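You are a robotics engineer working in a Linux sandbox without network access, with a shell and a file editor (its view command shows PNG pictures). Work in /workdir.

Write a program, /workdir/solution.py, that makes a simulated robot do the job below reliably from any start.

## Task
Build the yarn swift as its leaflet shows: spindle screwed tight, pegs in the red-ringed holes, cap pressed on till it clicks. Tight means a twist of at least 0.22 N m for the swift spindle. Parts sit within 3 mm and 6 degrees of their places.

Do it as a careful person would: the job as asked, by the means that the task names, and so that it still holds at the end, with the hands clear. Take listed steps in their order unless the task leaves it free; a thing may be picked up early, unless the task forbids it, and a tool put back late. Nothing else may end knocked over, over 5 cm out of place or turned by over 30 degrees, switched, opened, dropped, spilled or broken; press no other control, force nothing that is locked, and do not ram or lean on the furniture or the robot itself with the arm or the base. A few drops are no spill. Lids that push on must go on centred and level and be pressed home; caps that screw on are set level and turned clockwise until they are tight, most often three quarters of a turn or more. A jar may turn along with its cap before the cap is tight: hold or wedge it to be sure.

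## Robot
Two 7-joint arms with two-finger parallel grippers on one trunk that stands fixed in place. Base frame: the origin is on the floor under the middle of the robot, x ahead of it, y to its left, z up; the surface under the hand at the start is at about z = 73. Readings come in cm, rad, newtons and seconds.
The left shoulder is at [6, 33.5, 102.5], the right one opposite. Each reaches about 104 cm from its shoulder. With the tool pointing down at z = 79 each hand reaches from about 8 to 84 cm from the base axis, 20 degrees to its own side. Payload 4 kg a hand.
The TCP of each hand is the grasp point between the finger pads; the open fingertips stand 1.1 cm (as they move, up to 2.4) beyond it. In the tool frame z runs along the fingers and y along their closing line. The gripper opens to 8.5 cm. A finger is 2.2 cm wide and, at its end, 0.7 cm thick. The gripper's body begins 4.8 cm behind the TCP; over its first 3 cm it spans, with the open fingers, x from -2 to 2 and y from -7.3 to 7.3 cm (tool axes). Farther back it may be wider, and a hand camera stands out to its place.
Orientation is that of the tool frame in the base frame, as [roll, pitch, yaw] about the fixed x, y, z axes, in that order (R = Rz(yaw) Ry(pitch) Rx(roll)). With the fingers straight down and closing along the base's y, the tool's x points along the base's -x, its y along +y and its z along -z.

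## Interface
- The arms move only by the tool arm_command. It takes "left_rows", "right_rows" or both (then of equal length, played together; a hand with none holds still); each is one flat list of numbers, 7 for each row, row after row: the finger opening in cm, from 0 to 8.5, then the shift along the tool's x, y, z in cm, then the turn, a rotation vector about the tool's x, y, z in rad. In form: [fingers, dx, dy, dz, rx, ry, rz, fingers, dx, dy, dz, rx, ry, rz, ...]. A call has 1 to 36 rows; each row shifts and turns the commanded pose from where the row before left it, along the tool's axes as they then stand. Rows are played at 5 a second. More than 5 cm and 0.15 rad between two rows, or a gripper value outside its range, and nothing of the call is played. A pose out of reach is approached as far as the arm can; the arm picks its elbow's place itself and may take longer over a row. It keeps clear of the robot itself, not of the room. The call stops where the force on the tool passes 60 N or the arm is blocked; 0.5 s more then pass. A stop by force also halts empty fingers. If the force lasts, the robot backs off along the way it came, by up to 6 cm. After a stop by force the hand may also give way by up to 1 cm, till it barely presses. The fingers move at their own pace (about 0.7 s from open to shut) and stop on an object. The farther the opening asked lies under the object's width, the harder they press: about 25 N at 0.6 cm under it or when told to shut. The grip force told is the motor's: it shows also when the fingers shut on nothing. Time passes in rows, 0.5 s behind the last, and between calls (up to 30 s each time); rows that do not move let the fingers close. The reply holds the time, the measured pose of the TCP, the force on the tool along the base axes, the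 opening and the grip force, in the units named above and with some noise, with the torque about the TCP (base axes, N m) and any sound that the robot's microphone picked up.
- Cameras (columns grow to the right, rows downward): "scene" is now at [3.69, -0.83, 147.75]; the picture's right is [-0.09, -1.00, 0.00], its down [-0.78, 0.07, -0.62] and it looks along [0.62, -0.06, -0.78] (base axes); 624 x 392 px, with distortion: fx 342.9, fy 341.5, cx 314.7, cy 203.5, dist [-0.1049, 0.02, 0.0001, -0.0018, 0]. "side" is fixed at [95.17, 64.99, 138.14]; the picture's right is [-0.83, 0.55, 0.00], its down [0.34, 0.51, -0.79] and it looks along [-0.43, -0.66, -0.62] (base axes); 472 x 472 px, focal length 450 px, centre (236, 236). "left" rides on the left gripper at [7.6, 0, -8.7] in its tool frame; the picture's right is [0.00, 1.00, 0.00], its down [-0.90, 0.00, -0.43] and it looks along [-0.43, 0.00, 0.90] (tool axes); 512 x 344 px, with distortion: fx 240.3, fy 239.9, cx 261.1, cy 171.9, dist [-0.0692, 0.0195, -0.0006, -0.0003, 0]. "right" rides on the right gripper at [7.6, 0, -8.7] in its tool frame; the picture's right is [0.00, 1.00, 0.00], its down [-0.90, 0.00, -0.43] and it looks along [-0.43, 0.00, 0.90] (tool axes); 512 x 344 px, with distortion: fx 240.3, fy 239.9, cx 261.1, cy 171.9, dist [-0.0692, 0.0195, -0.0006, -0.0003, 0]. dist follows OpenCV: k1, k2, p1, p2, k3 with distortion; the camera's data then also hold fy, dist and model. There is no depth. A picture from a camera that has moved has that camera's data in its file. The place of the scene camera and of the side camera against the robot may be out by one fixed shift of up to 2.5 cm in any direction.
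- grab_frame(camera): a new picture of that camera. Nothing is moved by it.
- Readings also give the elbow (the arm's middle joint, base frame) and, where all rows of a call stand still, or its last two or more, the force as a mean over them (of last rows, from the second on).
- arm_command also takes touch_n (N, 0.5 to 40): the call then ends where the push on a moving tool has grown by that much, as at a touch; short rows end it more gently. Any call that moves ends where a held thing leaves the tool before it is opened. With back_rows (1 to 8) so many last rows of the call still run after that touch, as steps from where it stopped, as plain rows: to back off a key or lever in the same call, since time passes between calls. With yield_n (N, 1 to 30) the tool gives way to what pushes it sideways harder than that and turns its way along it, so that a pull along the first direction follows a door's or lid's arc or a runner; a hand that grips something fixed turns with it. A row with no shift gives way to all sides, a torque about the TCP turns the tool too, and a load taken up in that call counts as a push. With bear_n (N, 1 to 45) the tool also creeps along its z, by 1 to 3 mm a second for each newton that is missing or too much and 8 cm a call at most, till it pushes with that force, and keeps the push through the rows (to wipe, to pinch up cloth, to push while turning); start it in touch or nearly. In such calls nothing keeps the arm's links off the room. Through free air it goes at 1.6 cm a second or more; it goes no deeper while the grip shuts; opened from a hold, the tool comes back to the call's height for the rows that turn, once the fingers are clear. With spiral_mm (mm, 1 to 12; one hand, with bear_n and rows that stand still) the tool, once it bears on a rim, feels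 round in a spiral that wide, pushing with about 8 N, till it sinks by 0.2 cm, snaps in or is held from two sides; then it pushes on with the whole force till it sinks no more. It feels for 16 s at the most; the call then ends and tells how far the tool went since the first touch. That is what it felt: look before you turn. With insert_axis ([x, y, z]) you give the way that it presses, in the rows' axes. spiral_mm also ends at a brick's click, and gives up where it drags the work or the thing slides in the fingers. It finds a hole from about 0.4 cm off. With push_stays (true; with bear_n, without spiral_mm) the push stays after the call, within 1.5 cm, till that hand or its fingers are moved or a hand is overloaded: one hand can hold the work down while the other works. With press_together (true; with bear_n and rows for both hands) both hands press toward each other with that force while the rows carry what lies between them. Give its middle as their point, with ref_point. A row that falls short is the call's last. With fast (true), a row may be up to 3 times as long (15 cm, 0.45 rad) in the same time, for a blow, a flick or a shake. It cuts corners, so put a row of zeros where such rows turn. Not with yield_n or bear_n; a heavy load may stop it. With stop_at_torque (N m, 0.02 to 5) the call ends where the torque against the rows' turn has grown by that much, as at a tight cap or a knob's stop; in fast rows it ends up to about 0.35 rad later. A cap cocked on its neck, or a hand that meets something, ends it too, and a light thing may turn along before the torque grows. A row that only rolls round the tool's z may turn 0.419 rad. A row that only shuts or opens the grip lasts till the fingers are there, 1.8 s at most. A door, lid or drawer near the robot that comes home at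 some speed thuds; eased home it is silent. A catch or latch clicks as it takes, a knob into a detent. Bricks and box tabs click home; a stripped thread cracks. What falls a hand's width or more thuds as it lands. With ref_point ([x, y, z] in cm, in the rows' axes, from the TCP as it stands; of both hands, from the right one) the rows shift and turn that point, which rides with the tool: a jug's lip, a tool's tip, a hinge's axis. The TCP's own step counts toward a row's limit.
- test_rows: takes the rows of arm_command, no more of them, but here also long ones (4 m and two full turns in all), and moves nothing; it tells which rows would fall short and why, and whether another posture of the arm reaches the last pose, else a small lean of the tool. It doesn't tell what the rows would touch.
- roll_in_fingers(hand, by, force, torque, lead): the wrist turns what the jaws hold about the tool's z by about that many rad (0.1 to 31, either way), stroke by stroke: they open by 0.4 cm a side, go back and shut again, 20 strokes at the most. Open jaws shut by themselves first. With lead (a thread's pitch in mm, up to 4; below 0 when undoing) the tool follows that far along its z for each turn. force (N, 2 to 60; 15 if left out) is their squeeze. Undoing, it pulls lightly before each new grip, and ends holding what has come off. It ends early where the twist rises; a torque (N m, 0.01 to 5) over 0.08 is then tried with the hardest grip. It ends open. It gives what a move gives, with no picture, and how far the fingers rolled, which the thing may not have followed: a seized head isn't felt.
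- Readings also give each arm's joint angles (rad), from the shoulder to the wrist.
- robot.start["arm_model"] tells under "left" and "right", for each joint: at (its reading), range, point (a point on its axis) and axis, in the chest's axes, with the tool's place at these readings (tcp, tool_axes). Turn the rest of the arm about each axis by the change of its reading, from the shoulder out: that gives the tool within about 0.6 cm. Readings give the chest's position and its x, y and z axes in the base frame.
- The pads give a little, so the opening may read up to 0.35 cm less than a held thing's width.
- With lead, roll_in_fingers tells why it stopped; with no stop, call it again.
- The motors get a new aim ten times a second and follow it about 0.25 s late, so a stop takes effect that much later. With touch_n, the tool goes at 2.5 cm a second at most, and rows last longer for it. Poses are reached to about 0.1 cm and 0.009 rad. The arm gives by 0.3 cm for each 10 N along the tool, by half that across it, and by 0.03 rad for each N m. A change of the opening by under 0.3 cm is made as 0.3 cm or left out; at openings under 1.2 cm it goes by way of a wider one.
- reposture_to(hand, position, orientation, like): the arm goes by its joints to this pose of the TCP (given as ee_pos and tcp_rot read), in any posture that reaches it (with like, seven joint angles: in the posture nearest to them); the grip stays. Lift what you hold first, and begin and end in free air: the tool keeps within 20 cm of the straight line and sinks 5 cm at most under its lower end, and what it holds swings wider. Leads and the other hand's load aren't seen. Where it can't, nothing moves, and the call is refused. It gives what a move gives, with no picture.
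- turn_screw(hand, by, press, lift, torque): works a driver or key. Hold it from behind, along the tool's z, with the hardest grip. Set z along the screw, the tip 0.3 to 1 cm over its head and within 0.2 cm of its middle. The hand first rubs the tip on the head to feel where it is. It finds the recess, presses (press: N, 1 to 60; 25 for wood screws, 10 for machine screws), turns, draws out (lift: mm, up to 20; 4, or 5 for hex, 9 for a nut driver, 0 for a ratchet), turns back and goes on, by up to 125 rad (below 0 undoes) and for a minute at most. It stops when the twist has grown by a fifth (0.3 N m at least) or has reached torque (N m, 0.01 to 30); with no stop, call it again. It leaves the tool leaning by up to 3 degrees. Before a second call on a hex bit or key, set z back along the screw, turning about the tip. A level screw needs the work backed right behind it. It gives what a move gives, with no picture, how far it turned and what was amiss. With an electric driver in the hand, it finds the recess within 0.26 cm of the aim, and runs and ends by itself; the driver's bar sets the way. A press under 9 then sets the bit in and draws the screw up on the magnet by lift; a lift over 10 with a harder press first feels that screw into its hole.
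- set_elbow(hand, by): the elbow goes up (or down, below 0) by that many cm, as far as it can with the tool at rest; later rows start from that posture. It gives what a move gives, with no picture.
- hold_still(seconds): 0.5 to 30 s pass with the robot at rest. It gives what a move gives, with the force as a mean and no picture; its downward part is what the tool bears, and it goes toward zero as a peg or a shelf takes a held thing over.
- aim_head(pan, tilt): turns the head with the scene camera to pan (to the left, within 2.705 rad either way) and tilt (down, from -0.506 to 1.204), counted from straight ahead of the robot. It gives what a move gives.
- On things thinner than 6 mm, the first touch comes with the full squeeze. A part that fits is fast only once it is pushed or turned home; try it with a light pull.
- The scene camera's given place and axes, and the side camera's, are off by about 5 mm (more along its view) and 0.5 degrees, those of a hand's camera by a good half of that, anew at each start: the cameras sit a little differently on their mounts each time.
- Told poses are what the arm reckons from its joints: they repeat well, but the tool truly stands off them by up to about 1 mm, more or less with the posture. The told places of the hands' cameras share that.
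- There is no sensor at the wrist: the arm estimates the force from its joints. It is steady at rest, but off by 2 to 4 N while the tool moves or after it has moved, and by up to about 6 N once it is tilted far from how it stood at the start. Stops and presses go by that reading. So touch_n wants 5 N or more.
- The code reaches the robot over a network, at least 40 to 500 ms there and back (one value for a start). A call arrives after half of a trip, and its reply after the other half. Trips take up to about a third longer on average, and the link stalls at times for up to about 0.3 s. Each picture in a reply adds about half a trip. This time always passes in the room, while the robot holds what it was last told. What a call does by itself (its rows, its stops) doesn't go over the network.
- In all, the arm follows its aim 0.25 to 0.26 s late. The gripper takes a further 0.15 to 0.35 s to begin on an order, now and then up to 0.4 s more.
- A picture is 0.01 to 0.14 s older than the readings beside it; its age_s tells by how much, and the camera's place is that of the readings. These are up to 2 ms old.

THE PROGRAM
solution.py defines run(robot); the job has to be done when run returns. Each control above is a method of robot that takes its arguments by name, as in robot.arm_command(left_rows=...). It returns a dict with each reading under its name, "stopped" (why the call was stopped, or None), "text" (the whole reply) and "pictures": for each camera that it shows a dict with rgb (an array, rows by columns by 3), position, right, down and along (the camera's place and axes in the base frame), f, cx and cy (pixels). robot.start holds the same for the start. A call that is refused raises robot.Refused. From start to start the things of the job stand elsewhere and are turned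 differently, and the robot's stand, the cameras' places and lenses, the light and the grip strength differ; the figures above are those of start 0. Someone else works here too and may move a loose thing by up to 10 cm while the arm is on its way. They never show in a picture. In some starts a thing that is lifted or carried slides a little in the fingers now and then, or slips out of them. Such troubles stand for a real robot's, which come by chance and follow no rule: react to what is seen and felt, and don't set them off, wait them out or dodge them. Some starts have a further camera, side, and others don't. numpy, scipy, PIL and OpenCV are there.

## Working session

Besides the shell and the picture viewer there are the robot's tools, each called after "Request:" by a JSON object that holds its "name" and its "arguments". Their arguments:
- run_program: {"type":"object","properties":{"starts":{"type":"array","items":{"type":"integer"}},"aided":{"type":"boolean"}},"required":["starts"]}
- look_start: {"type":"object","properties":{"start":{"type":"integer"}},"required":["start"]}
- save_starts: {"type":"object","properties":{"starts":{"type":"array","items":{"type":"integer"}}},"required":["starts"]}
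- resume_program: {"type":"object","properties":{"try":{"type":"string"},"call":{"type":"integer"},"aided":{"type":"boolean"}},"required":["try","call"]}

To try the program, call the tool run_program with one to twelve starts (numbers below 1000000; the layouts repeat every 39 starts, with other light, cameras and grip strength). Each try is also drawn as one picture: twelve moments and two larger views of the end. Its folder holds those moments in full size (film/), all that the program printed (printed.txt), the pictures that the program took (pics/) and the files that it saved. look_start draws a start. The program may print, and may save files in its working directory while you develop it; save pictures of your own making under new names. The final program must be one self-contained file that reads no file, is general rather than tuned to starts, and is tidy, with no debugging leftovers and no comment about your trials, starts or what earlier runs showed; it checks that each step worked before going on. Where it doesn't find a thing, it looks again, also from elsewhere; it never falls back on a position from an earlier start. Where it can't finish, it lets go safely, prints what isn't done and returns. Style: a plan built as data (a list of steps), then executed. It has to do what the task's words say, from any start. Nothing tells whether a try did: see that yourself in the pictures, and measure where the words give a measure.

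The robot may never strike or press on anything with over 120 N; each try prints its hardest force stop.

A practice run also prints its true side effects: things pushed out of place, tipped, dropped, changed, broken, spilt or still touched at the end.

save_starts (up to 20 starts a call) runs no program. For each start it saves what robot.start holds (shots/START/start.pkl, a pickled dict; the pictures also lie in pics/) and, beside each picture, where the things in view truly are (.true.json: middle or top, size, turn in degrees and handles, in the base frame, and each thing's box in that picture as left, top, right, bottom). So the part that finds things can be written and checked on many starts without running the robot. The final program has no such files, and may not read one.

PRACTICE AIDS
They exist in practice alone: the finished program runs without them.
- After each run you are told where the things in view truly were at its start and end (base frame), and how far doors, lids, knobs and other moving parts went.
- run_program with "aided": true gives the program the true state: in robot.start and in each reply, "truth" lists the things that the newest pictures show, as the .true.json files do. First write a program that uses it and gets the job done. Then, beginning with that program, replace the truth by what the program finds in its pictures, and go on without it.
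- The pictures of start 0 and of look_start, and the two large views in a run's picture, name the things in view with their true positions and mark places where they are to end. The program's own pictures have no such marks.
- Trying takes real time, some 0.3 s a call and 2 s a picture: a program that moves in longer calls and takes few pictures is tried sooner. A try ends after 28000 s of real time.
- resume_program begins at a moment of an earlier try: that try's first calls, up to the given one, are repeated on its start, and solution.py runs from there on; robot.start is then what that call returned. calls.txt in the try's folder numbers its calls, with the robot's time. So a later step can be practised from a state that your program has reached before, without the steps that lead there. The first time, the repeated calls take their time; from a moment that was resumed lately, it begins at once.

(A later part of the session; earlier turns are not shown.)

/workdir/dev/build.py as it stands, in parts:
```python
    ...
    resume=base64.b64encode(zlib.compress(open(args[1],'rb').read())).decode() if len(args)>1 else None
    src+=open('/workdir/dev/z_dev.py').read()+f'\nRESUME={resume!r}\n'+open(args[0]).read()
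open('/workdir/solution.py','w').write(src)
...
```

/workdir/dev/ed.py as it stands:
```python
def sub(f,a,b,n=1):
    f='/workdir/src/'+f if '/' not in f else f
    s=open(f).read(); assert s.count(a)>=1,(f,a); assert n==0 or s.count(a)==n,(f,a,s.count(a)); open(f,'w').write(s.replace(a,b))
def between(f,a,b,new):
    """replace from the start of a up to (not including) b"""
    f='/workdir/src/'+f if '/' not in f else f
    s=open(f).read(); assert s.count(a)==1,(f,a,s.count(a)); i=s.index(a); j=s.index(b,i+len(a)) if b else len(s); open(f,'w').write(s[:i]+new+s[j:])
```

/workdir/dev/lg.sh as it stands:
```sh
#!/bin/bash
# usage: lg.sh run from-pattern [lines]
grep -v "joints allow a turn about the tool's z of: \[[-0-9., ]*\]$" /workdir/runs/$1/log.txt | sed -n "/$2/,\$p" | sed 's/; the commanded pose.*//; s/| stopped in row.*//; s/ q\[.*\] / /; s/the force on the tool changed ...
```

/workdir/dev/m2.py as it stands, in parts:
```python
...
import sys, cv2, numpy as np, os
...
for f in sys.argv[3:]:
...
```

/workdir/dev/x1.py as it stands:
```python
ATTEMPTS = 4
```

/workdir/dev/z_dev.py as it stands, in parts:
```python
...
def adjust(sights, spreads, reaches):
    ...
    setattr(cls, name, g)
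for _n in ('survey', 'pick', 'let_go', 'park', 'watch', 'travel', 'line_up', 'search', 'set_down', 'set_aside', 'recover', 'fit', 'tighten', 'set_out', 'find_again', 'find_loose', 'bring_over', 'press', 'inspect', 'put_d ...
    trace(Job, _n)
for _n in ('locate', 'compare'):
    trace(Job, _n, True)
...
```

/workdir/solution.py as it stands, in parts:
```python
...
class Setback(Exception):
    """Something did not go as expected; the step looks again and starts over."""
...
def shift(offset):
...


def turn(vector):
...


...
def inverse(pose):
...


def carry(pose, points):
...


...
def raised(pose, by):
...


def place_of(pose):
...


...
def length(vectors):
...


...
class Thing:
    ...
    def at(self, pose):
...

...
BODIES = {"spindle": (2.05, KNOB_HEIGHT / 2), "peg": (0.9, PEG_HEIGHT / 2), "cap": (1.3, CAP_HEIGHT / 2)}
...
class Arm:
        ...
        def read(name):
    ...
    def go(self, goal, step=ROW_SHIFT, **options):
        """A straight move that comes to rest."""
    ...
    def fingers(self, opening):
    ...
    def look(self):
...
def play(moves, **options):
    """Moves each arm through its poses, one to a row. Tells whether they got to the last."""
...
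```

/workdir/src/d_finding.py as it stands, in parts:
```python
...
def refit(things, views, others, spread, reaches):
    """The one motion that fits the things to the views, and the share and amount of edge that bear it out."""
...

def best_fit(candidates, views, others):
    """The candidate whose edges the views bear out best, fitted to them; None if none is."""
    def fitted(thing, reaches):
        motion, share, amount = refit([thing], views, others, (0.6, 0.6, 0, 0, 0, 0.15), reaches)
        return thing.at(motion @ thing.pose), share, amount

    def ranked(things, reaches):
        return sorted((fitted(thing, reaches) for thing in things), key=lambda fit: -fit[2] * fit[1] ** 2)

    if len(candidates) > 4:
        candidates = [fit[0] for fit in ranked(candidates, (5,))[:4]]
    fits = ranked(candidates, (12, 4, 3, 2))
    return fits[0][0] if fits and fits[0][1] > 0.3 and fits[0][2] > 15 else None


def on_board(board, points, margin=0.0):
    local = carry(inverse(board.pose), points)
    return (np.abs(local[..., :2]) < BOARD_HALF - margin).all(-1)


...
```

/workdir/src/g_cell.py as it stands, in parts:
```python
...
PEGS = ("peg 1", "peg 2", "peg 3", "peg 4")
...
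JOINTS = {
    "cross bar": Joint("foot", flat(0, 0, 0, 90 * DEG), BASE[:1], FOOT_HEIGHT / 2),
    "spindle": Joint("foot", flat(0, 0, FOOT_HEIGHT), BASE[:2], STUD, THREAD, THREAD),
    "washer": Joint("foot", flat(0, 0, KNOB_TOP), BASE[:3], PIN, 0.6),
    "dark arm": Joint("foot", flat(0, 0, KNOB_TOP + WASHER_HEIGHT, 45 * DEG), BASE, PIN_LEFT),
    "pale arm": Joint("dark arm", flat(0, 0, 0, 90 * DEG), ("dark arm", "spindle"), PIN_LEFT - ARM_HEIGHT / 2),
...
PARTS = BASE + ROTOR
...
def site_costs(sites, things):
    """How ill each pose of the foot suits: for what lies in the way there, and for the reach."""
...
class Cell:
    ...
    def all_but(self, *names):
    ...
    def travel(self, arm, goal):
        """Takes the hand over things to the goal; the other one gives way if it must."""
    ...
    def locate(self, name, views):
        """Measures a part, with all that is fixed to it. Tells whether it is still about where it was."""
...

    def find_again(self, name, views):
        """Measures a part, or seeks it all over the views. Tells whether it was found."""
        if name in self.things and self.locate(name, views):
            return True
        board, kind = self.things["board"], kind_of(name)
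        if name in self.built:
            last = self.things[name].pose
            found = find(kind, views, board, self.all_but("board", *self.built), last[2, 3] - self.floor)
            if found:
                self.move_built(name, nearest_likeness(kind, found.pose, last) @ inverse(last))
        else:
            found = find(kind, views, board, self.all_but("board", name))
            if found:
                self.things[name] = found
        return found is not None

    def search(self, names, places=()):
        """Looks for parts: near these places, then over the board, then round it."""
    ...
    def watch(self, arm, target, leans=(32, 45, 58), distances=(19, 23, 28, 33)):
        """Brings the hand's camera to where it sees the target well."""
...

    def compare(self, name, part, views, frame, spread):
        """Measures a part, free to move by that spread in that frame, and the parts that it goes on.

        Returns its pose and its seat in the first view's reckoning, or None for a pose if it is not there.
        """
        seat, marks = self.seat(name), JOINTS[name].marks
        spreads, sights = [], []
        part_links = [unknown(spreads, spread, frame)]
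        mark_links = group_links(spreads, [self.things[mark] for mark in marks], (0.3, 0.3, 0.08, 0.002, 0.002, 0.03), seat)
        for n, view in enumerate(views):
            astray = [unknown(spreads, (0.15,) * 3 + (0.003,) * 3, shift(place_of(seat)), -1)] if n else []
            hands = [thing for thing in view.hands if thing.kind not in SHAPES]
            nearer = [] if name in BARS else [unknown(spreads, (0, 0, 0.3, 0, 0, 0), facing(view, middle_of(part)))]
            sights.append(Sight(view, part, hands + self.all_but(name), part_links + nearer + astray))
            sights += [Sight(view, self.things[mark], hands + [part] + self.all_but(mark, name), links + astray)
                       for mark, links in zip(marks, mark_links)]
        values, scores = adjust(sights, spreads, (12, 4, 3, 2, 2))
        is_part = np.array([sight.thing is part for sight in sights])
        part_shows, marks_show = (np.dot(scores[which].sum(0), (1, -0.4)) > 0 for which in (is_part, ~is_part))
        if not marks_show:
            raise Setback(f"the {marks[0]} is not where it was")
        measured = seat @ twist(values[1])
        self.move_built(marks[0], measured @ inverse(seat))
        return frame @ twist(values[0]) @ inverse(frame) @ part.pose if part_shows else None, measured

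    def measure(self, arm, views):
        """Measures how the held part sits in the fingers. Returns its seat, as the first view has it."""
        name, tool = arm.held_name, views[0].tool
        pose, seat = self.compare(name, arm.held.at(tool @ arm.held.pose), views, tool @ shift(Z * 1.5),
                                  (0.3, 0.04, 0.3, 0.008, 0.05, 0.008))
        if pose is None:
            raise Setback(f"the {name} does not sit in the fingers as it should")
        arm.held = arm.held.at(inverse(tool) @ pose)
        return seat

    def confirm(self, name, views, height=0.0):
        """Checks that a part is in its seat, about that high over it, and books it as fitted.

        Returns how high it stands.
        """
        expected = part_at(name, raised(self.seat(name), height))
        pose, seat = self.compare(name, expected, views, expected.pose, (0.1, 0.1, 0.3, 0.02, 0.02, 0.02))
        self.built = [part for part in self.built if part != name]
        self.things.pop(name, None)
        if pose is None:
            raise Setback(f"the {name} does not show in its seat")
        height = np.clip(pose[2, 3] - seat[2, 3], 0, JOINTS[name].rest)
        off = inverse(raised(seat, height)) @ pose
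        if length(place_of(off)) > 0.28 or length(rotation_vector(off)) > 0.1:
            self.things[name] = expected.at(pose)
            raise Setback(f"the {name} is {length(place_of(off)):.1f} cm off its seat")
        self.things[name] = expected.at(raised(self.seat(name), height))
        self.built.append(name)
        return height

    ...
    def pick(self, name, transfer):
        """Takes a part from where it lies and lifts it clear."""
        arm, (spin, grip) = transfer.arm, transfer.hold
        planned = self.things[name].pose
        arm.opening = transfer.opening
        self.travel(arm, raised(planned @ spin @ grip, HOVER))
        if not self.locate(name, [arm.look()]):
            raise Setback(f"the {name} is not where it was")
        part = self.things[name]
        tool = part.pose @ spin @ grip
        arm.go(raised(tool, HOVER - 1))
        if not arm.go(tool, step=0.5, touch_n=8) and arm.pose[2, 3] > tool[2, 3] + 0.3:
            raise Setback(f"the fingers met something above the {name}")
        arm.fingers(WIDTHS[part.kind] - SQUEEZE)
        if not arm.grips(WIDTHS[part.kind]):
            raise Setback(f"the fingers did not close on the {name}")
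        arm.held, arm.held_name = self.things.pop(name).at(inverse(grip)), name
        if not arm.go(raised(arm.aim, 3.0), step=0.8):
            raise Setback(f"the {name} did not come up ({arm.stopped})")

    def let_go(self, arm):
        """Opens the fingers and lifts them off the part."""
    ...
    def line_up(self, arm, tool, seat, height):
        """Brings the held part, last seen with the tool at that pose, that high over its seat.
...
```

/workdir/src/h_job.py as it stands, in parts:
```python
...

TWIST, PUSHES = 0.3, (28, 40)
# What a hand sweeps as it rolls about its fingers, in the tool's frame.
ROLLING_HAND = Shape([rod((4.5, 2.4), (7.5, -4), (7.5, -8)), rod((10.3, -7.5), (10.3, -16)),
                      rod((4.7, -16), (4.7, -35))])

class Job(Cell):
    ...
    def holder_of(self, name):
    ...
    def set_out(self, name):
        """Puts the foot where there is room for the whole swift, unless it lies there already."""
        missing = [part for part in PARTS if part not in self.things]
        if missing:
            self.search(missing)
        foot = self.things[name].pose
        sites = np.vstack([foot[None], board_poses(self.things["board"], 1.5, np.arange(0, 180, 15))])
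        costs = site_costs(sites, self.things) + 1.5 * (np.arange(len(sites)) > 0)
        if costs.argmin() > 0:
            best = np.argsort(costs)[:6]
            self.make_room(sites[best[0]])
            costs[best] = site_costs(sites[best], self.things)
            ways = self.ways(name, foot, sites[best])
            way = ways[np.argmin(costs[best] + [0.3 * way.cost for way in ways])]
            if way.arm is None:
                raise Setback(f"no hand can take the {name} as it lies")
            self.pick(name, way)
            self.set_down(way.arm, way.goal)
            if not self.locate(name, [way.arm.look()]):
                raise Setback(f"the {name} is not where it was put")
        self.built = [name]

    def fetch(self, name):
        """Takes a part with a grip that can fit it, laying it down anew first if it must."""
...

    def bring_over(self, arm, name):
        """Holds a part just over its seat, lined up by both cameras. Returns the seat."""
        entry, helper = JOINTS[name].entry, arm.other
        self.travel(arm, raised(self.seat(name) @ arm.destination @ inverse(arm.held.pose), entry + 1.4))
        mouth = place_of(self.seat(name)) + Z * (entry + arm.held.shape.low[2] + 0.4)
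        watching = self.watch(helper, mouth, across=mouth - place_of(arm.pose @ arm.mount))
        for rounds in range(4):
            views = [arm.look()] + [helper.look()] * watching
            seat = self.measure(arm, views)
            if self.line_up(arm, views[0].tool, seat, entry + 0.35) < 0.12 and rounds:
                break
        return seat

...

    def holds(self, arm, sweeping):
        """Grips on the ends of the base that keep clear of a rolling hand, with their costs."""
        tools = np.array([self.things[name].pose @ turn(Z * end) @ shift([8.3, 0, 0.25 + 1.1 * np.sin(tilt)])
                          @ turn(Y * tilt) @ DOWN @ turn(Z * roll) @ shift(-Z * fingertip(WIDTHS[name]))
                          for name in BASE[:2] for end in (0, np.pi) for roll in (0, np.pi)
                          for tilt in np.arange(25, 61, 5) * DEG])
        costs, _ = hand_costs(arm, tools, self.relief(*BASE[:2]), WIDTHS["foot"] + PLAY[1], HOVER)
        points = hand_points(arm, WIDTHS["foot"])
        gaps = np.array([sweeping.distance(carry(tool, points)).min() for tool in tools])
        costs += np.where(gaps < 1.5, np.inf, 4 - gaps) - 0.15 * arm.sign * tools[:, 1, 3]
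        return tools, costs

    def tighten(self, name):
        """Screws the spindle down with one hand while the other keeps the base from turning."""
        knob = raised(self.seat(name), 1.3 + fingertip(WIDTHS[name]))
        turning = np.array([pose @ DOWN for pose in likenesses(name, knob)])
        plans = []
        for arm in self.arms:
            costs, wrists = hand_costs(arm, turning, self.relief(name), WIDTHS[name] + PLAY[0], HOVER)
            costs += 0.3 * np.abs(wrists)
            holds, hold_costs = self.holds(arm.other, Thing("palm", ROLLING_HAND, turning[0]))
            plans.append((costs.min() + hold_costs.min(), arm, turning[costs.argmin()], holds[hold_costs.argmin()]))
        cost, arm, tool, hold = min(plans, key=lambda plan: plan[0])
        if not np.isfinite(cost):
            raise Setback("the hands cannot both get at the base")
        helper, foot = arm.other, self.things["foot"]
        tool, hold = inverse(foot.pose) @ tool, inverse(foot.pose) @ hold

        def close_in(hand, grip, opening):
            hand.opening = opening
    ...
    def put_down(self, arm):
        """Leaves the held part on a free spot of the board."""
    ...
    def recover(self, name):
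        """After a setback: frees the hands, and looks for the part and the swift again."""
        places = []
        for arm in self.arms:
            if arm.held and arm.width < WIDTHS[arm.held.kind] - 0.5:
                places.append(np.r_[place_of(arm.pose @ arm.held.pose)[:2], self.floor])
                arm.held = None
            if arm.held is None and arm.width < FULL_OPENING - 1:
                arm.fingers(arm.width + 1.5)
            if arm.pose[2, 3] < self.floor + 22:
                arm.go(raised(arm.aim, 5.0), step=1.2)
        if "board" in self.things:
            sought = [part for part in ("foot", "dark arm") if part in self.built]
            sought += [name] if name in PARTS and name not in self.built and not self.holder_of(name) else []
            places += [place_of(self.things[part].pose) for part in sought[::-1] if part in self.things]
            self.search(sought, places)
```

```bash
cd /workdir && cat > /tmp/e2.py <<'EOF'
exec(open('/workdir/dev/ed.py').read())
sub('g_cell.py', 'def compare(self, name, part, views, frame, spread):', 'def compare(self, name, part, views, frame, spread, reach=12):')
sub('g_cell.py', 'values, scores = adjust(sights, spreads, (12, 4, 3, 2, 2))\n        is_part', 'values, scores = adjust(sights, spreads, (reach, 4, 3, 2, 2))\n        is_part')
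between('g_cell.py', '    def measure(self, arm, views):', '    def confirm(', '''    def measure(self, arm, views, unsure):
        """Measures how the held part sits in the fingers. Returns its seat, as the first view has it."""
        name, tool = arm.held_name, views[0].tool
        for slide in (0.75,) if unsure else (0.25, 0.75):
            pose, seat = self.compare(name, arm.held.at(tool @ arm.held.pose), views, tool @ shift(Z * 1.5),
                                      (slide, 0.04, slide, 0.008, slide / 8, 0.008), int(4 + 32 * slide))
            if pose is not None:
                arm.held = arm.held.at(inverse(tool) @ pose)
                return seat
        raise Setback(f"the {name} does not sit in the fingers as it should")

''')
sub('g_cell.py', '''        part = self.things[name]
        tool = part.pose @ spin @ grip
''', '''        part = self.things[name]
        if part.kind in BODIES and self.turns_out_reversed(name, view):
            raise Setback(f"the {name} lies the other way round")
        tool = part.pose @ spin @ grip
''')
sub('g_cell.py', '''        if not self.locate(name, [arm.look()]):
            raise Setback(f"the {name} is not where it was")
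''', '''        view = arm.look()
        if not self.locate(name, [view]):
            raise Setback(f"the {name} is not where it was")
''')
sub('g_cell.py', '''    def find_again(self, name, views):''', '''    def turns_out_reversed(self, name, view):
        """Whether a close view shows a turned part the other way round. If so, books it so."""
        part = self.things[name]
        middle = shift(Z * BODIES[part.kind][1])
        rival = part.at(part.pose @ middle @ turn(Y * np.pi) @ inverse(middle))
        own, other = (fitted(thing, [view], self.all_but(name), (4, 3, 2)) for thing in (part, rival))
        if other.merit > 1.15 * own.merit:
            self.things[name] = other.thing
        return self.things[name] is not part

    def find_again(self, name, views):''')
between('d_finding.py', 'def best_fit(', 'def on_board(', '''Fit = namedtuple("Fit", "thing share amount merit")


def fitted(thing, views, others, reaches):
    """A resting thing, slid and turned to fit the views."""
    motion, share, amount = refit([thing], views, others, (0.6, 0.6, 0, 0, 0, 0.15), reaches)
    return Fit(thing.at(motion @ thing.pose), share, amount, amount * share ** 2)


def best_fit(candidates, views, others):
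    """The candidate whose edges the views bear out best, fitted to them; None if none is."""
    def ranked(things, reaches):
        return sorted((fitted(thing, views, others, reaches) for thing in things), key=lambda fit: -fit.merit)

    if len(candidates) > 4:
        candidates = [fit.thing for fit in ranked(candidates, (5,))[:4]]
    fits = ranked(candidates, (12, 4, 3, 2))
    return fits[0].thing if fits and fits[0].share > 0.3 and fits[0].amount > 15 else None


''')
between('h_job.py', '    def bring_over(self, arm, name):', '    def holds(', '''    def yields(self, arm, name):
        """Whether the arm of the swift has given way under a peg, as it does when the peg misses the hole."""
        mark, hole = JOINTS[name].marks[0], place_of(self.seat(name))
        motion, share, _ = refit([self.things[mark]], [arm.look()], self.all_but(mark),
                                 (0.15, 0.15, 0.3, 0.02, 0.02, 0.01), (16, 4, 3, 2))
        return share < 0.35 or length(carry(motion, hole) - hole) > 0.6

    def lower(self, arm, lookers, unsure):
        """Lines the held part up by the cameras and lowers it. If it does not go in, lifts it again."""
        name, joint = arm.held_name, JOINTS[arm.held_name]
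        for rounds in range(4):
            views = [hand.look() for hand in lookers]
            seat = self.measure(arm, views, unsure and not rounds)
            if self.line_up(arm, views[0].tool, seat, joint.entry + 0.35) < 0.12 and rounds:
                break

        def height():
            return (arm.pose @ arm.held.pose)[2, 3] - seat[2, 3]

        def sink():
            arm.go(raised(arm.aim, joint.release - height() - 0.2), step=0.15, touch_n=6)

        sink()
        if unsure and name in FELT_IN and height() > joint.entry - 0.3:
            play({arm: [arm.aim] * 2}, bear_n=8, spiral_mm=5, insert_axis=(-arm.aim[2, :3]).tolist())
            sink()
        if height() < joint.release + 0.3 and not (name in PEGS and self.yields(arm, name)):
            return True
        arm.go(raised(arm.aim, joint.entry + 0.8 - height()), step=0.4)
        return False

    def fit(self, name):
        """Brings a part over its seat, has the other hand watch, lowers the part and lets it go."""
        arm, joint = self.holder_of(name) or self.fetch(name), JOINTS[name]
        self.travel(arm, raised(self.seat(name) @ arm.destination @ inverse(arm.held.pose), joint.entry + 1.4))
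        mouth = place_of(self.seat(name)) + Z * (joint.entry + arm.held.shape.low[2] + 0.4)
        lookers = self.arms[::arm.sign] if self.watch(arm.other, mouth) else [arm]
        for hand in self.arms:
            hand.heard_click = False
        if not any(self.lower(arm, lookers, unsure) for unsure in (False, True, True)):
            raise Setback(f"the {name} did not go in")
        self.let_go(arm)
        self.confirm(name, [arm.look(), arm.other.look()], joint.rest)

''')
sub('h_job.py', '''TWIST, PUSHES = 0.3, (28, 40)
''', '''TWIST, PUSHES = 0.3, (28, 40)
# Parts that are held right over their seat, on the base's axis, and so bear being pressed on a rim.
FELT_IN = ("spindle", "washer", "cap")
''')
sub('h_job.py', '''        missing = [part for part in PARTS if part not in self.things]
''', '''        for arm in self.arms:
            if arm.held:
                self.put_down(arm)
        missing = [part for part in PARTS if part not in self.things]
''')
sub('h_job.py', '''            self.search(sought, places)
''', '''            self.search(sought, places)
        if self.built == ["foot"] and np.isinf(site_costs(self.things["foot"].pose[None], self.things)[0]):
            self.built = []
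''')
sub('/workdir/dev/z_dev.py', "'bring_over', ", "'lower', ")
sub('/workdir/dev/z_dev.py', "for _n in ('locate', 'compare'):", "for _n in ('locate', 'compare', 'yields', 'turns_out_reversed'):")
EOF
python3 /tmp/e2.py && python3 dev/build.py dev/x1.py && python3 -c "import ast;ast.parse(open('solution.py').read())"
```

```text
2047 lines
```

Request:
{"name": "run_program", "arguments": {"starts": [0,3,5,7,8,4]}}

```text
start 0: the program ran to its end; ended at 416 s after 111 calls; force stops 0; side effects: none; picture: runs/015_start0/film.png
truly, at the start (base frame, cm): swift foot middle [64.9, 0.1, 74.9], turned -71.0 degrees; short cross bar middle [74.4, 18.9, 74.9], turned 92.0 degrees; white nylon washer middle [60.1, 31.4, 74.9], turned -89.0 degrees; dark swift arm middle [50.5, 18.1, 74.7], turned -89.0 degrees; pale swift arm middle [51.6, -25.9, 74.7], turned -89.0 degrees; skein peg middle [66.7, -28.5, 78.9], turned -89.0 degrees; skein peg middle [66.9, -37.5, 78.9], turned -89.0 degrees; skein peg middle [74.7, -28.3, 78.9], turned -89.0 degrees; skein peg middle [74.9, -37.3, 78.9], turned -89.0 degrees; swift spindle middle [72.6, 36.9, 76.0], turned 174.0 degrees; red spindle cap middle [61.2, -17.0, 75.2], turned -147.0 degrees; green work board middle [75.0, -3.3, 74.4], turned -89.0 degrees
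truly, at the end (base frame, cm): swift foot middle [65.3, 0.0, 74.9], turned -89.0 degrees; short cross bar middle [65.3, 0.1, 74.9], turned -179.0 degrees; white nylon washer middle [59.5, 31.8, 74.9], turned -85.0 degrees; dark swift arm middle [50.5, 18.1, 74.7], turned -89.0 degrees; pale swift arm middle [51.6, -25.9, 74.7], turned -89.0 degrees; skein peg middle [66.7, -28.5, 78.9], turned -89.0 degrees; skein peg middle [66.9, -37.5, 78.9], turned -89.0 degrees; skein peg middle [74.7, -28.3, 78.9], turned -89.0 degrees; skein peg middle [74.9, -37.3, 78.9], turned -89.0 degrees; swift spindle middle [65.3, 0.0, 78.4], turned -133.0 degrees; red spindle cap middle [61.2, -17.0, 75.2], turned -147.0 degrees; red jumper middle [62.5, -62.4, 75.3], its own corners (two of the hem, then the upper outer ends) [[59.4, -56.2, 73.3], [71.4, -71.1, 73.3], [62.9, -69.6, 76.5], [59.7, -60.5, 73.1]], the middle of its top edge [68.8, -62.4, 73.4], 18% lying open
washer (fit): the left hand has no free way
washer (fit): the left hand has no free way
washer (fit): the left hand has no free way
washer (fit): the left hand has no free way
Not done Step(action='fit', part='washer')
sim time 416.1 calls 111

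start 3: the program ran to its end; ended at 183 s after 81 calls; force stops 0; side effects: none; picture: runs/015_start3/film.png
truly, at the start (base frame, cm): swift foot middle [64.4, 8.0, 74.9], turned -94.0 degrees; short cross bar middle [77.9, 19.8, 74.9], turned 76.0 degrees; white nylon washer middle [60.5, 31.7, 74.9], turned -90.0 degrees; dark swift arm middle [50.5, 18.7, 74.7], turned -90.0 degrees; pale swift arm middle [54.5, -31.3, 74.7], turned -76.0 degrees; skein peg middle [65.3, -28.3, 78.9], turned -90.0 degrees; skein peg middle [65.3, -37.3, 78.9], turned -90.0 degrees; skein peg middle [73.3, -28.4, 78.9], turned -90.0 degrees; skein peg middle [73.3, -37.4, 78.9], turned -90.0 degrees; swift spindle middle [62.2, 38.4, 76.0], turned -27.0 degrees; red spindle cap middle [68.0, -45.0, 75.2], turned 20.0 degrees; green work board middle [74.4, -3.4, 74.4], turned -90.0 degrees; red jumper middle [62.5, -62.4, 75.3], its own corners (two of the hem, then the upper outer ends) [[59.4, -56.2, 73.3], [71.4, -71.1, 73.3], [62.9, -69.6, 76.5], [59.7, -60.5, 73.1]], the middle of its top edge [68.8, -62.4, 73.4], 18% lying open
truly, at the end (base frame, cm): swift foot middle [59.0, -5.9, 74.9], turned -90.0 degrees; short cross bar middle [59.1, -5.9, 74.9], turned -1.0 degrees; white nylon washer middle [60.5, 31.7, 74.9], turned -90.0 degrees; dark swift arm middle [50.5, 18.7, 74.7], turned -90.0 degrees; pale swift arm middle [54.5, -31.3, 74.7], turned -76.0 degrees; skein peg middle [65.3, -28.3, 78.9], turned -90.0 degrees; skein peg middle [65.3, -37.3, 78.9], turned -90.0 degrees; skein peg middle [73.3, -28.4, 78.9], turned -90.0 degrees; skein peg middle [73.3, -37.4, 78.9], turned -90.0 degrees; swift spindle middle [62.2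, 38.4, 76.0], turned -27.0 degrees; red spindle cap middle [68.0, -45.0, 75.2], turned 20.0 degrees; red jumper middle [62.5, -62.4, 75.3], its own corners (two of the hem, then the upper outer ends) [[59.4, -56.2, 73.3], [71.4, -71.1, 73.3], [62.9, -69.6, 76.5], [59.7, -60.5, 73.1]], the middle of its top edge [68.8, -62.4, 73.4], 18% lying open
spindle (fit): the spindle is not where it was
spindle (fit): the spindle is not where it was
spindle (fit): the spindle is not where it was
spindle (fit): the spindle is not where it was
Not done Step(action='fit', part='spindle')
sim time 182.5 calls 81

start 5: the program ran to its end; ended at 731 s after 251 calls; force stops 0; side effects: none; picture: runs/015_start5/film.png
truly, at the start (base frame, cm): swift foot middle [66.5, 7.7, 74.9], turned -14.0 degrees; short cross bar middle [55.0, 24.4, 74.9], turned -82.0 degrees; white nylon washer middle [58.3, 37.8, 74.9], turned -90.0 degrees; dark swift arm middle [48.3, 24.8, 74.7], turned -90.0 degrees; pale swift arm middle [50.0, -20.9, 74.7], turned -95.0 degrees; skein peg middle [63.2, -22.2, 78.9], turned -90.0 degrees; skein peg middle [63.2, -31.2, 78.9], turned -90.0 degrees; skein peg middle [71.2, -22.2, 78.9], turned -90.0 degrees; skein peg middle [71.2, -31.2, 78.9], turned -90.0 degrees; swift spindle middle [70.3, 34.3, 76.1], turned -59.0 degrees; red spindle cap middle [76.3, -28.5, 75.2], turned 53.0 degrees; green work board middle [72.3, 2.8, 74.4], turned -90.0 degrees; yarn swift leaflet middle [91.3, 2.8, 87.2], turned -90.0 degrees
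truly, at the end (base frame, cm): swift foot middle [62.9, 4.8, 74.9], turned -91.0 degrees; short cross bar middle [62.9, 4.8, 74.9], turned 179.0 degrees; white nylon washer middle [62.9, 4.8, 79.5], turned -120.0 degrees; dark swift arm middle [62.9, 4.8, 80.5], turned -46.0 degrees; pale swift arm middle [62.9, 4.8, 80.5], turned -136.0 degrees; skein peg middle [53.2, 14.8, 84.7], turned -61.0 degrees; skein peg middle [72.7, -5.3, 84.7], turned -76.0 degrees; skein peg middle [52.9, -5.0, 84.7], turned -77.0 degrees; skein peg middle [71.2, -31.2, 78.9], turned -90.0 degrees; swift spindle middle [62.9, 4.8, 78.4], turned -110.0 degrees; red spindle cap middle [76.3, -28.5, 75.2], turned 53.0 degrees; red jumper middle [62.5, -57.4, 75.3], its own corners (two of the hem, then the upper outer ends) [[59.4, -51.2, 73.3], [71.4, -66.1, 73.3], [62.9, -64.6, 76.5], [59.7, -55.5, 73.1]], the middle of its top edge [68.8, -57.4, 73.4], 18% lying open
peg 4 (fit): the peg 4 lies the other way round
peg 4 (fit): the peg 4 lies the other way round
peg 4 (fit): the peg 4 lies the other way round
peg 4 (fit): the peg 4 lies the other way round
Not done Step(action='fit', part='peg 4')
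sim time 730.7 calls 251

start 7: the program ran to its end; ended at 678 s after 292 calls; force stops 0; side effects: none; picture: runs/015_start7/film.png
truly, at the start (base frame, cm): swift foot middle [53.3, -2.3, 74.9], turned 32.0 degrees; short cross bar middle [57.5, 29.9, 74.9], turned 167.0 degrees; white nylon washer middle [48.6, 37.4, 74.9], turned -90.0 degrees; dark swift arm middle [38.7, 24.3, 74.7], turned -90.0 degrees; pale swift arm middle [38.1, -22.8, 74.7], turned -84.0 degrees; skein peg middle [54.0, -22.6, 78.9], turned -90.0 degrees; skein peg middle [54.0, -31.6, 78.9], turned -90.0 degrees; skein peg middle [62.0, -22.5, 78.9], turned -90.0 degrees; skein peg middle [62.0, -31.5, 78.9], turned -90.0 degrees; swift spindle middle [62.3, 40.3, 76.0], turned 126.0 degrees; red spindle cap middle [63.8, -38.8, 75.2], turned 70.0 degrees; green work board middle [62.8, 2.5, 74.4], turned -90.0 degrees; red jumper middle [47.5, -57.4, 75.3], its own corners (two of the hem, then the upper outer ends) [[44.4, -51.2, 73.3], [56.4, -66.1, 73.3], [47.9, -64.6, 76.5], [44.7, -55.5, 73.1]], the middle of its top edge [53.8, -57.4, 73.4], 18% lying open; yarn swift leaflet middle [81.9, 2.6, 87.2], turned -90.0 degrees
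truly, at the end (base frame, cm): swift foot middle [52.1, -1.6, 74.9], turned 91.0 degrees; short cross bar middle [52.1, -1.6, 74.9], turned -178.0 degrees; white nylon washer middle [52.1, -1.6, 79.5], turned -117.0 degrees; dark swift arm middle [52.1, -1.6, 80.5], turned -43.0 degrees; pale swift arm middle [52.1, -1.6, 80.5], turned 47.0 degrees; skein peg middle [41.9, 8.0, 84.7], turned -58.0 degrees; skein peg middle [62.3, -11.3, 84.7], turned -73.0 degrees; skein peg middle [42.5, -11.8, 84.7], turned -74.0 degrees; skein peg middle [61.7, 8.5, 84.7], turned -77.0 degrees; swift spindle middle [52.1, -1.6, 78.4], turned -155.0 degrees; red spindle cap middle [52.1, -1.6, 82.8], turned 86.0 degrees; red jumper middle [47.5, -57.4, 75.3], its own corners (two of the hem, then the upper outer ends) [[44.4, -51.2, 73.3], [56.4, -66.1, 73.3], [47.9, -64.6, 76.5], [44.7, -55.5, 73.1]], the middle of its top edge [53.8, -57.4, 73.4], 18% lying open
sim time 677.8 calls 292

start 8: the program ran to its end; ended at 783 s after 286 calls; force stops 0; side effects: none; picture: runs/015_start8/film.png
truly, at the start (base frame, cm): swift foot middle [50.9, -2.1, 74.9], turned -78.0 degrees; short cross bar middle [61.6, 24.8, 74.9], turned -75.0 degrees; white nylon washer middle [50.7, 38.2, 74.9], turned -90.0 degrees; dark swift arm middle [40.8, 25.2, 74.7], turned -90.0 degrees; pale swift arm middle [41.0, -18.8, 74.7], turned -90.0 degrees; skein peg middle [56.0, -21.7, 78.9], turned -90.0 degrees; skein peg middle [56.1, -30.7, 78.9], turned -90.0 degrees; skein peg middle [64.0, -21.7, 78.9], turned -90.0 degrees; skein peg middle [64.1, -30.7, 78.9], turned -90.0 degrees; swift spindle middle [70.0, 31.5, 76.0], turned -10.0 degrees; red spindle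 cap middle [58.1, -16.0, 75.2], turned -80.0 degrees; green work board middle [64.9, 3.3, 74.4], turned -90.0 degrees; yarn swift leaflet middle [84.0, 3.4, 87.2], turned -90.0 degrees; red jumper middle [52.5, -57.4, 75.3], its own corners (two of the hem, then the upper outer ends) [[49.4, -51.2, 73.3], [61.4, -66.1, 73.3], [52.9, -64.6, 76.5], [49.7, -55.5, 73.1]], the middle of its top edge [58.8, -57.4, 73.4], 18% lying open
truly, at the end (base frame, cm): swift foot middle [55.2, 0.6, 74.9], turned -90.0 degrees; short cross bar middle [55.2, 0.6, 74.9], turned 180.0 degrees; white nylon washer middle [55.3, 0.6, 79.5], turned -118.0 degrees; dark swift arm middle [55.2, 0.6, 80.5], turned -45.0 degrees; pale swift arm middle [55.2, 0.6, 80.5], turned -135.0 degrees; skein peg middle [65.1, -9.3, 84.7], turned -91.0 degrees; skein peg middle [45.3, 10.5, 84.7], turned -47.0 degrees; skein peg middle [65.1, 10.5, 84.7], turned -76.0 degrees; skein peg middle [45.3, -9.3, 84.7], turned -61.0 degrees; swift spindle middle [55.2, 0.6, 78.4], turned 128.0 degrees; red spindle cap middle [55.2, 0.6, 82.8], turned -65.0 degrees; red jumper middle [52.5, -57.4, 75.3], its own corners (two of the hem, then the upper outer ends) [[49.4, -51.2, 73.3], [61.4, -66.1, 73.3], [52.9, -64.6, 76.5], [49.7, -55.5, 73.1]], the middle of its top edge [58.8, -57.4, 73.4], 18% lying open
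sim time 783.0 calls 286

start 4: the program ran to its end; ended at 741 s after 296 calls; force stops 0; side effects: none; picture: runs/015_start4/film.png
truly, at the start (base frame, cm): swift foot middle [41.2, 6.7, 74.9], turned -120.0 degrees; short cross bar middle [42.7, 25.6, 74.9], turned 26.0 degrees; white nylon washer middle [39.4, 35.8, 74.9], turned -93.0 degrees; dark swift arm middle [28.9, 23.2, 74.7], turned -93.0 degrees; pale swift arm middle [26.9, -20.7, 74.7], turned -93.0 degrees; skein peg middle [41.7, -24.4, 78.9], turned -93.0 degrees; skein peg middle [41.3, -33.4, 78.9], turned -93.0 degrees; skein peg middle [49.7, -24.8, 78.9], turned -93.0 degrees; skein peg middle [49.3, -33.7, 78.9], turned -93.0 degrees; swift spindle middle [57.0, 32.3, 76.0], turned -51.0 degrees; red spindle cap middle [55.3, -39.8, 75.2], turned -100.0 degrees; green work board middle [51.8, 0.2, 74.4], turned -93.0 degrees; yarn swift leaflet middle [70.9, -0.7, 87.2], turned -93.0 degrees; red jumper middle [37.5, -57.4, 75.3], its own corners (two of the hem, then the upper outer ends) [[34.4, -51.2, 73.3], [46.4, -66.1, 73.3], [37.9, -64.6, 76.5], [34.7, -55.5, 73.1]], the middle of its top edge [43.8, -57.4, 73.4], 18% lying open
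truly, at the end (base frame, cm): swift foot middle [42.4, -1.9, 74.9], turned -93.0 degrees; short cross bar middle [42.5, -1.9, 74.9], turned -3.0 degrees; white nylon washer middle [42.4, -1.9, 79.5], turned -127.0 degrees; dark swift arm middle [42.4, -1.9, 80.5], turned -47.0 degrees; pale swift arm middle [42.4, -1.9, 80.5], turned -137.0 degrees; skein peg middle [32.9, 8.4, 84.7], turned -77.0 degrees; skein peg middle [51.9, -12.2, 84.7], turned -78.0 degrees; skein peg middle [32.2, -11.4, 84.7], turned -62.0 degrees; skein peg middle [52.7, 7.6, 84.7], turned -82.0 degrees; swift spindle middle [42.4, -1.9, 78.4], turned -10.0 degrees; red spindle cap middle [42.4, -1.9, 82.8], turned -82.0 degrees; red jumper middle [37.5, -57.4, 75.3], its own corners (two of the hem, then the upper outer ends) [[34.4, -51.2, 73.3], [46.4, -66.1, 73.3], [37.9, -64.6, 76.5], [34.7, -55.5, 73.1]], the middle of its top edge [43.8, -57.4, 73.4], 18% lying open
cross bar (fit): the fingers did not close on the cross bar
sim time 740.6 calls 296
```

```bash
cd /workdir && bash dev/lg.sh 015_start0 "=== tighten" 40; echo ------; bash dev/lg.sh 015_start3 "=== look_round" 16;  bash dev/lg.sh 015_start3 "=== fit cross" 30; echo -----; bash dev/lg.sh 015_start5 "=== fit peg 3" 30
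```

```text
=== tighten spindle at call 85
      foot       [65.42  0.12 73.9 ]  -88.6
      cross bar  [65.42  0.12 73.9 ]  1.4
      spindle    [65.42  0.12 75.9 ]  -88.6
fit washer
pick washer [left cost 0.0 open 6.2]
  #86 t336.1 l n25  p[60.25, 31.33, 81.83] w6.25 F[2.4, -1.3, 0.8] M[0.34, 0.18, -0.1] 
locate washer 
     fit16 locate [-0.103  0.033 -0.    -0.     0.    -0.003] wash:50/75
  #88 t337.1 l n2  p[60.03, 31.49, 80.63] w6.25 F[1.3, -0.8, 3.0] M[0.21, 0.0, -0.04]  
  #89 t339.7 l n10 {'touch_n': 8} p[60.03, 31.46, 76.63] w6.25 F[-1.8, -1.6, 1.7] M[0.36, -0.31, 0.11] 
  #90 t341.7 l n1  p[60.03, 31.46, 76.65] w3.85 F[-1.4, -1.0, 1.3] M[0.34, -0.3, 0.14]  
  #91 t343.2 l n5  p[60.04, 31.44, 79.69] w3.85 F[0.4, -0.4, 0.5] M[0.34, 0.08, 0.02]  
park right
  #92 t348.1 r n21  p[42.92, -45.93, 99.99] w5.14 F[0.2, 2.0, -1.1] M[-0.3, 0.06, 0.03] 
  SETBACK in travel: the left hand has no free way
  SETBACK in fit: the left hand has no free way
recover washer
  #93 t351.4 l n6  p[60.06, 31.48, 84.69] w3.85 F[0.4, -0.7, -0.4] M[0.22, 0.09, -0.05]  
  #94 t352.7 r n1  p[42.93, -45.91, 99.99] w6.7 F[0.2, 2.1, -1.1] M[-0.32, 0.05, 0.03]  
search  
watch right   
  #95 t357.6 r n18  p[63.69, 3.35, 90.93] w8.51 F[0.6, 1.9, -0.2] M[-0.35, 0.07, -0.07] 
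find_again foot 
locate foot 
     fit17 locate [ 0.035 -0.035  0.019 -0.    -0.    -0.001] [ 0.001  0.006  0.    -0.    -0.     0.002] foot:85/102 cros:92/105 spin:45/95
fit washer
park right
  #97 t362.3 r n18  p[42.94, -45.93, 99.94] w8.51 F[-0.4, 0.4, 0.1] M[-0.02, -0.13, -0.03] 
  SETBACK in travel: the left hand has no free way
  SETBACK in fit: the left hand has no free way
recover washer
  #98 t365.6 l n6  p[60.08, 31.47, 89.71] w3.85 F[-0.1, -0.8, -2.3] M[0.27, -0.09, -0.1]  
search  
watch right   
  #99 t370.1 r n18  p[63.66, 3.32, 90.9] w8.51 F[-0.3, 1.7, -0.4] M[-0.39, -0.06, -0.12] 
find_again foot 
locate foot 
     fit18 locate [-0.01   0.001  0.038  0.    -0.     0.   ] [ 0.     0.007 -0.    -0.    -0.     0.001] foot:84/103 cros:93/106 spin:44/95
fit washer
------
=== look_round parts at call 14
      board      [74.42 -3.47 73.8 ]  -0.3
      dark arm   [50.49 18.73 73.8 ]  89.7
      pale arm   [ 54.49 -31.3   73.8 ]  103.5
      cross bar  [77.82 19.79 73.8 ]  76.1
      foot       [64.32  7.98 73.8 ]  85.9
      peg 1      [ 65.34 -28.37  75.4 ]  -1.9
      peg 2      [ 65.31 -37.39  75.4 ]  -4.8
      peg 3      [ 73.37 -28.39  75.4 ]  3.6
      peg 4      [ 73.35 -37.43  75.4 ]  6.1
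      washer     [60.53 31.67 74.6 ]  -0.7
      spindle    [63.37 41.2  74.95] [-0.48 -0.88 -0.  ] 96.2
      cap        [ 67.93 -44.99  73.8 ]  0.1
set_out foot
pick foot [right cost 0.0 open 5.6]
park left
=== fit cross bar at call 50
      foot       [59.02 -5.94 73.8 ]  -90.5
      cross bar  [59.02 -5.94 73.8 ]  -0.5
fit spindle
pick spindle [left cost 3.7 open 6.4]
  #51 t128.0 l n15  p[62.18, 38.81, 81.01] w6.45 F[1.2, 0.5, -2.4] M[0.29, 0.32, -0.19] 
locate spindle 
     fit7 locate [ 0.636  0.021  0.    -0.     0.    -0.027] spin:45/117
  SETBACK in pick: the spindle is not where it was
  SETBACK in fit: the spindle is not where it was
recover spindle
  #53 t129.9 l n1  p[62.18, 38.8, 81.0] w7.92 F[1.2, 0.4, -2.3] M[0.29, 0.33, -0.17]  
  #54 t131.9 l n6  p[62.2, 38.86, 86.04] w7.92 F[0.7, 0.1, -2.7] M[0.22, -0.1, -0.22]  
  #55 t133.9 r n6  p[59.23, -17.68, 82.58] w8.51 F[-0.1, 3.0, 2.1] M[-0.64, 0.14, -0.02]  
search  
watch left   
  #56 t136.3 l n6  p[62.19, 38.86, 86.0] w8.51 F[0.8, 0.1, -2.8] M[0.25, -0.1, -0.21]  
find_again foot 
locate foot 
     fit8 locate [0. 0. 0. 0. 0. 0.] [0. 0. 0. 0. 0. 0.] foot:0/0 cros:0/0
find_again spindle 
locate spindle 
     fit9 locate [ 0.524  0.038  0.    -0.     0.    -0.009] spin:55/145
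watch right   
  #58 t139.8 r n7  p[59.32, -16.65, 88.22] w8.51 F[0.0, 2.4, 2.0] M[-0.66, 0.06, -0.19]  
find_again foot 
locate foot 
     fit10 locate [-0.045  0.111  0.037 -0.    -0.     0.001] [ 0.01  -0.002  0.     0.    -0.    -0.001] foot:0/0 cros:0/0 foot:100/124 cros:128/153
fit spindle
pick spindle [left cost 3.6 open 6.4]
-----
=== fit peg 3 at call 225
      foot       [63.    4.75 73.91]  89.3
      cross bar  [63.    4.75 73.91]  179.3
      spindle    [63.    4.75 75.92]  89.3
      washer     [63.    4.75 79.31]  89.3
      dark arm   [63.    4.75 79.71]  134.2
      pale arm   [63.    4.75 79.71]  -135.8
      peg 1      [53.24 14.78 81.31]  134.2
      peg 2      [72.76 -5.29 81.31]  134.2
      peg 3      [52.96 -5.01 81.31]  134.2
fit peg 4
pick peg 4 [right cost 1.2 open 4.0]
  #226 t664.1 r n14  p[71.07, -31.41, 88.11] w4.05 F[-0.3, 0.1, 1.7] M[-0.04, -0.02, -0.11] 
locate peg 4 
     fit51 locate [-0.118  0.058  0.    -0.    -0.     0.   ] peg:24/47
turns_out_reversed peg 4 
     fit52 turns_out_reversed [ 0.001  0.001  0.    -0.    -0.     0.   ] peg:24/47
     fit53 turns_out_reversed [ 0.089  0.013 -0.    -0.     0.    -0.   ] peg:30/61
  SETBACK in pick: the peg 4 lies the other way round
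  SETBACK in fit: the peg 4 lies the other way round
recover peg 4
  #228 t666.8 l n6  p[41.31, -8.12, 88.52] w8.51 F[-0.5, 1.2, -1.1] M[-0.38, -0.23, 0.2]  
  #229 t668.3 r n1  p[71.08, -31.4, 88.13] w5.52 F[-0.3, 0.2, 1.7] M[-0.04, -0.01, -0.11]  
  #230 t670.4 r n6  p[71.14, -31.33, 93.12] w5.52 F[1.0, -0.1, 1.4] M[-0.07, 0.12, 0.01]  
search  
watch right   
  #231 t673.0 r n6  p[71.13, -31.33, 93.1] w8.51 F[1.0, -0.1, 1.4] M[-0.07, 0.1, 0.0]  
find_again foot 
locate foot 
     fit54 locate [ 0.072 -0.058  0.008  0.     0.     0.001] [0. 0. 0. 0. 0. 0.] foot:37/42 cros:0/0 spin:0/0 wash:0/0
```

```bash
cd /workdir && python3 dev/m2.py 3 520 runs/015_start3/fit007_0.jpg runs/015_start3/fit009_0.jpg runs/015_start5/fit052_0.jpg runs/015_start5/fit053_0.jpg runs/015_start0/fit016_0.jpg runs/015_start0/fit017_0.jpg; grep -n "pic" runs/015_start3/log.txt | head -12
```

```text
(832, 1344, 3)
7:  #4 look left pic0
8:  #5 look right pic1
11:  #7 look left pic2
12:  #8 look right pic3
15:  #10 look left pic4
16:  #11 look right pic5
19:  #13 look left pic6
20:  #14 look right pic7
37:pick foot [right cost 0.0 open 5.6]
42:  #17 look right pic8
58:  #26 look right pic9
64:pick cross bar [left cost 2.4 open 5.6]
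```

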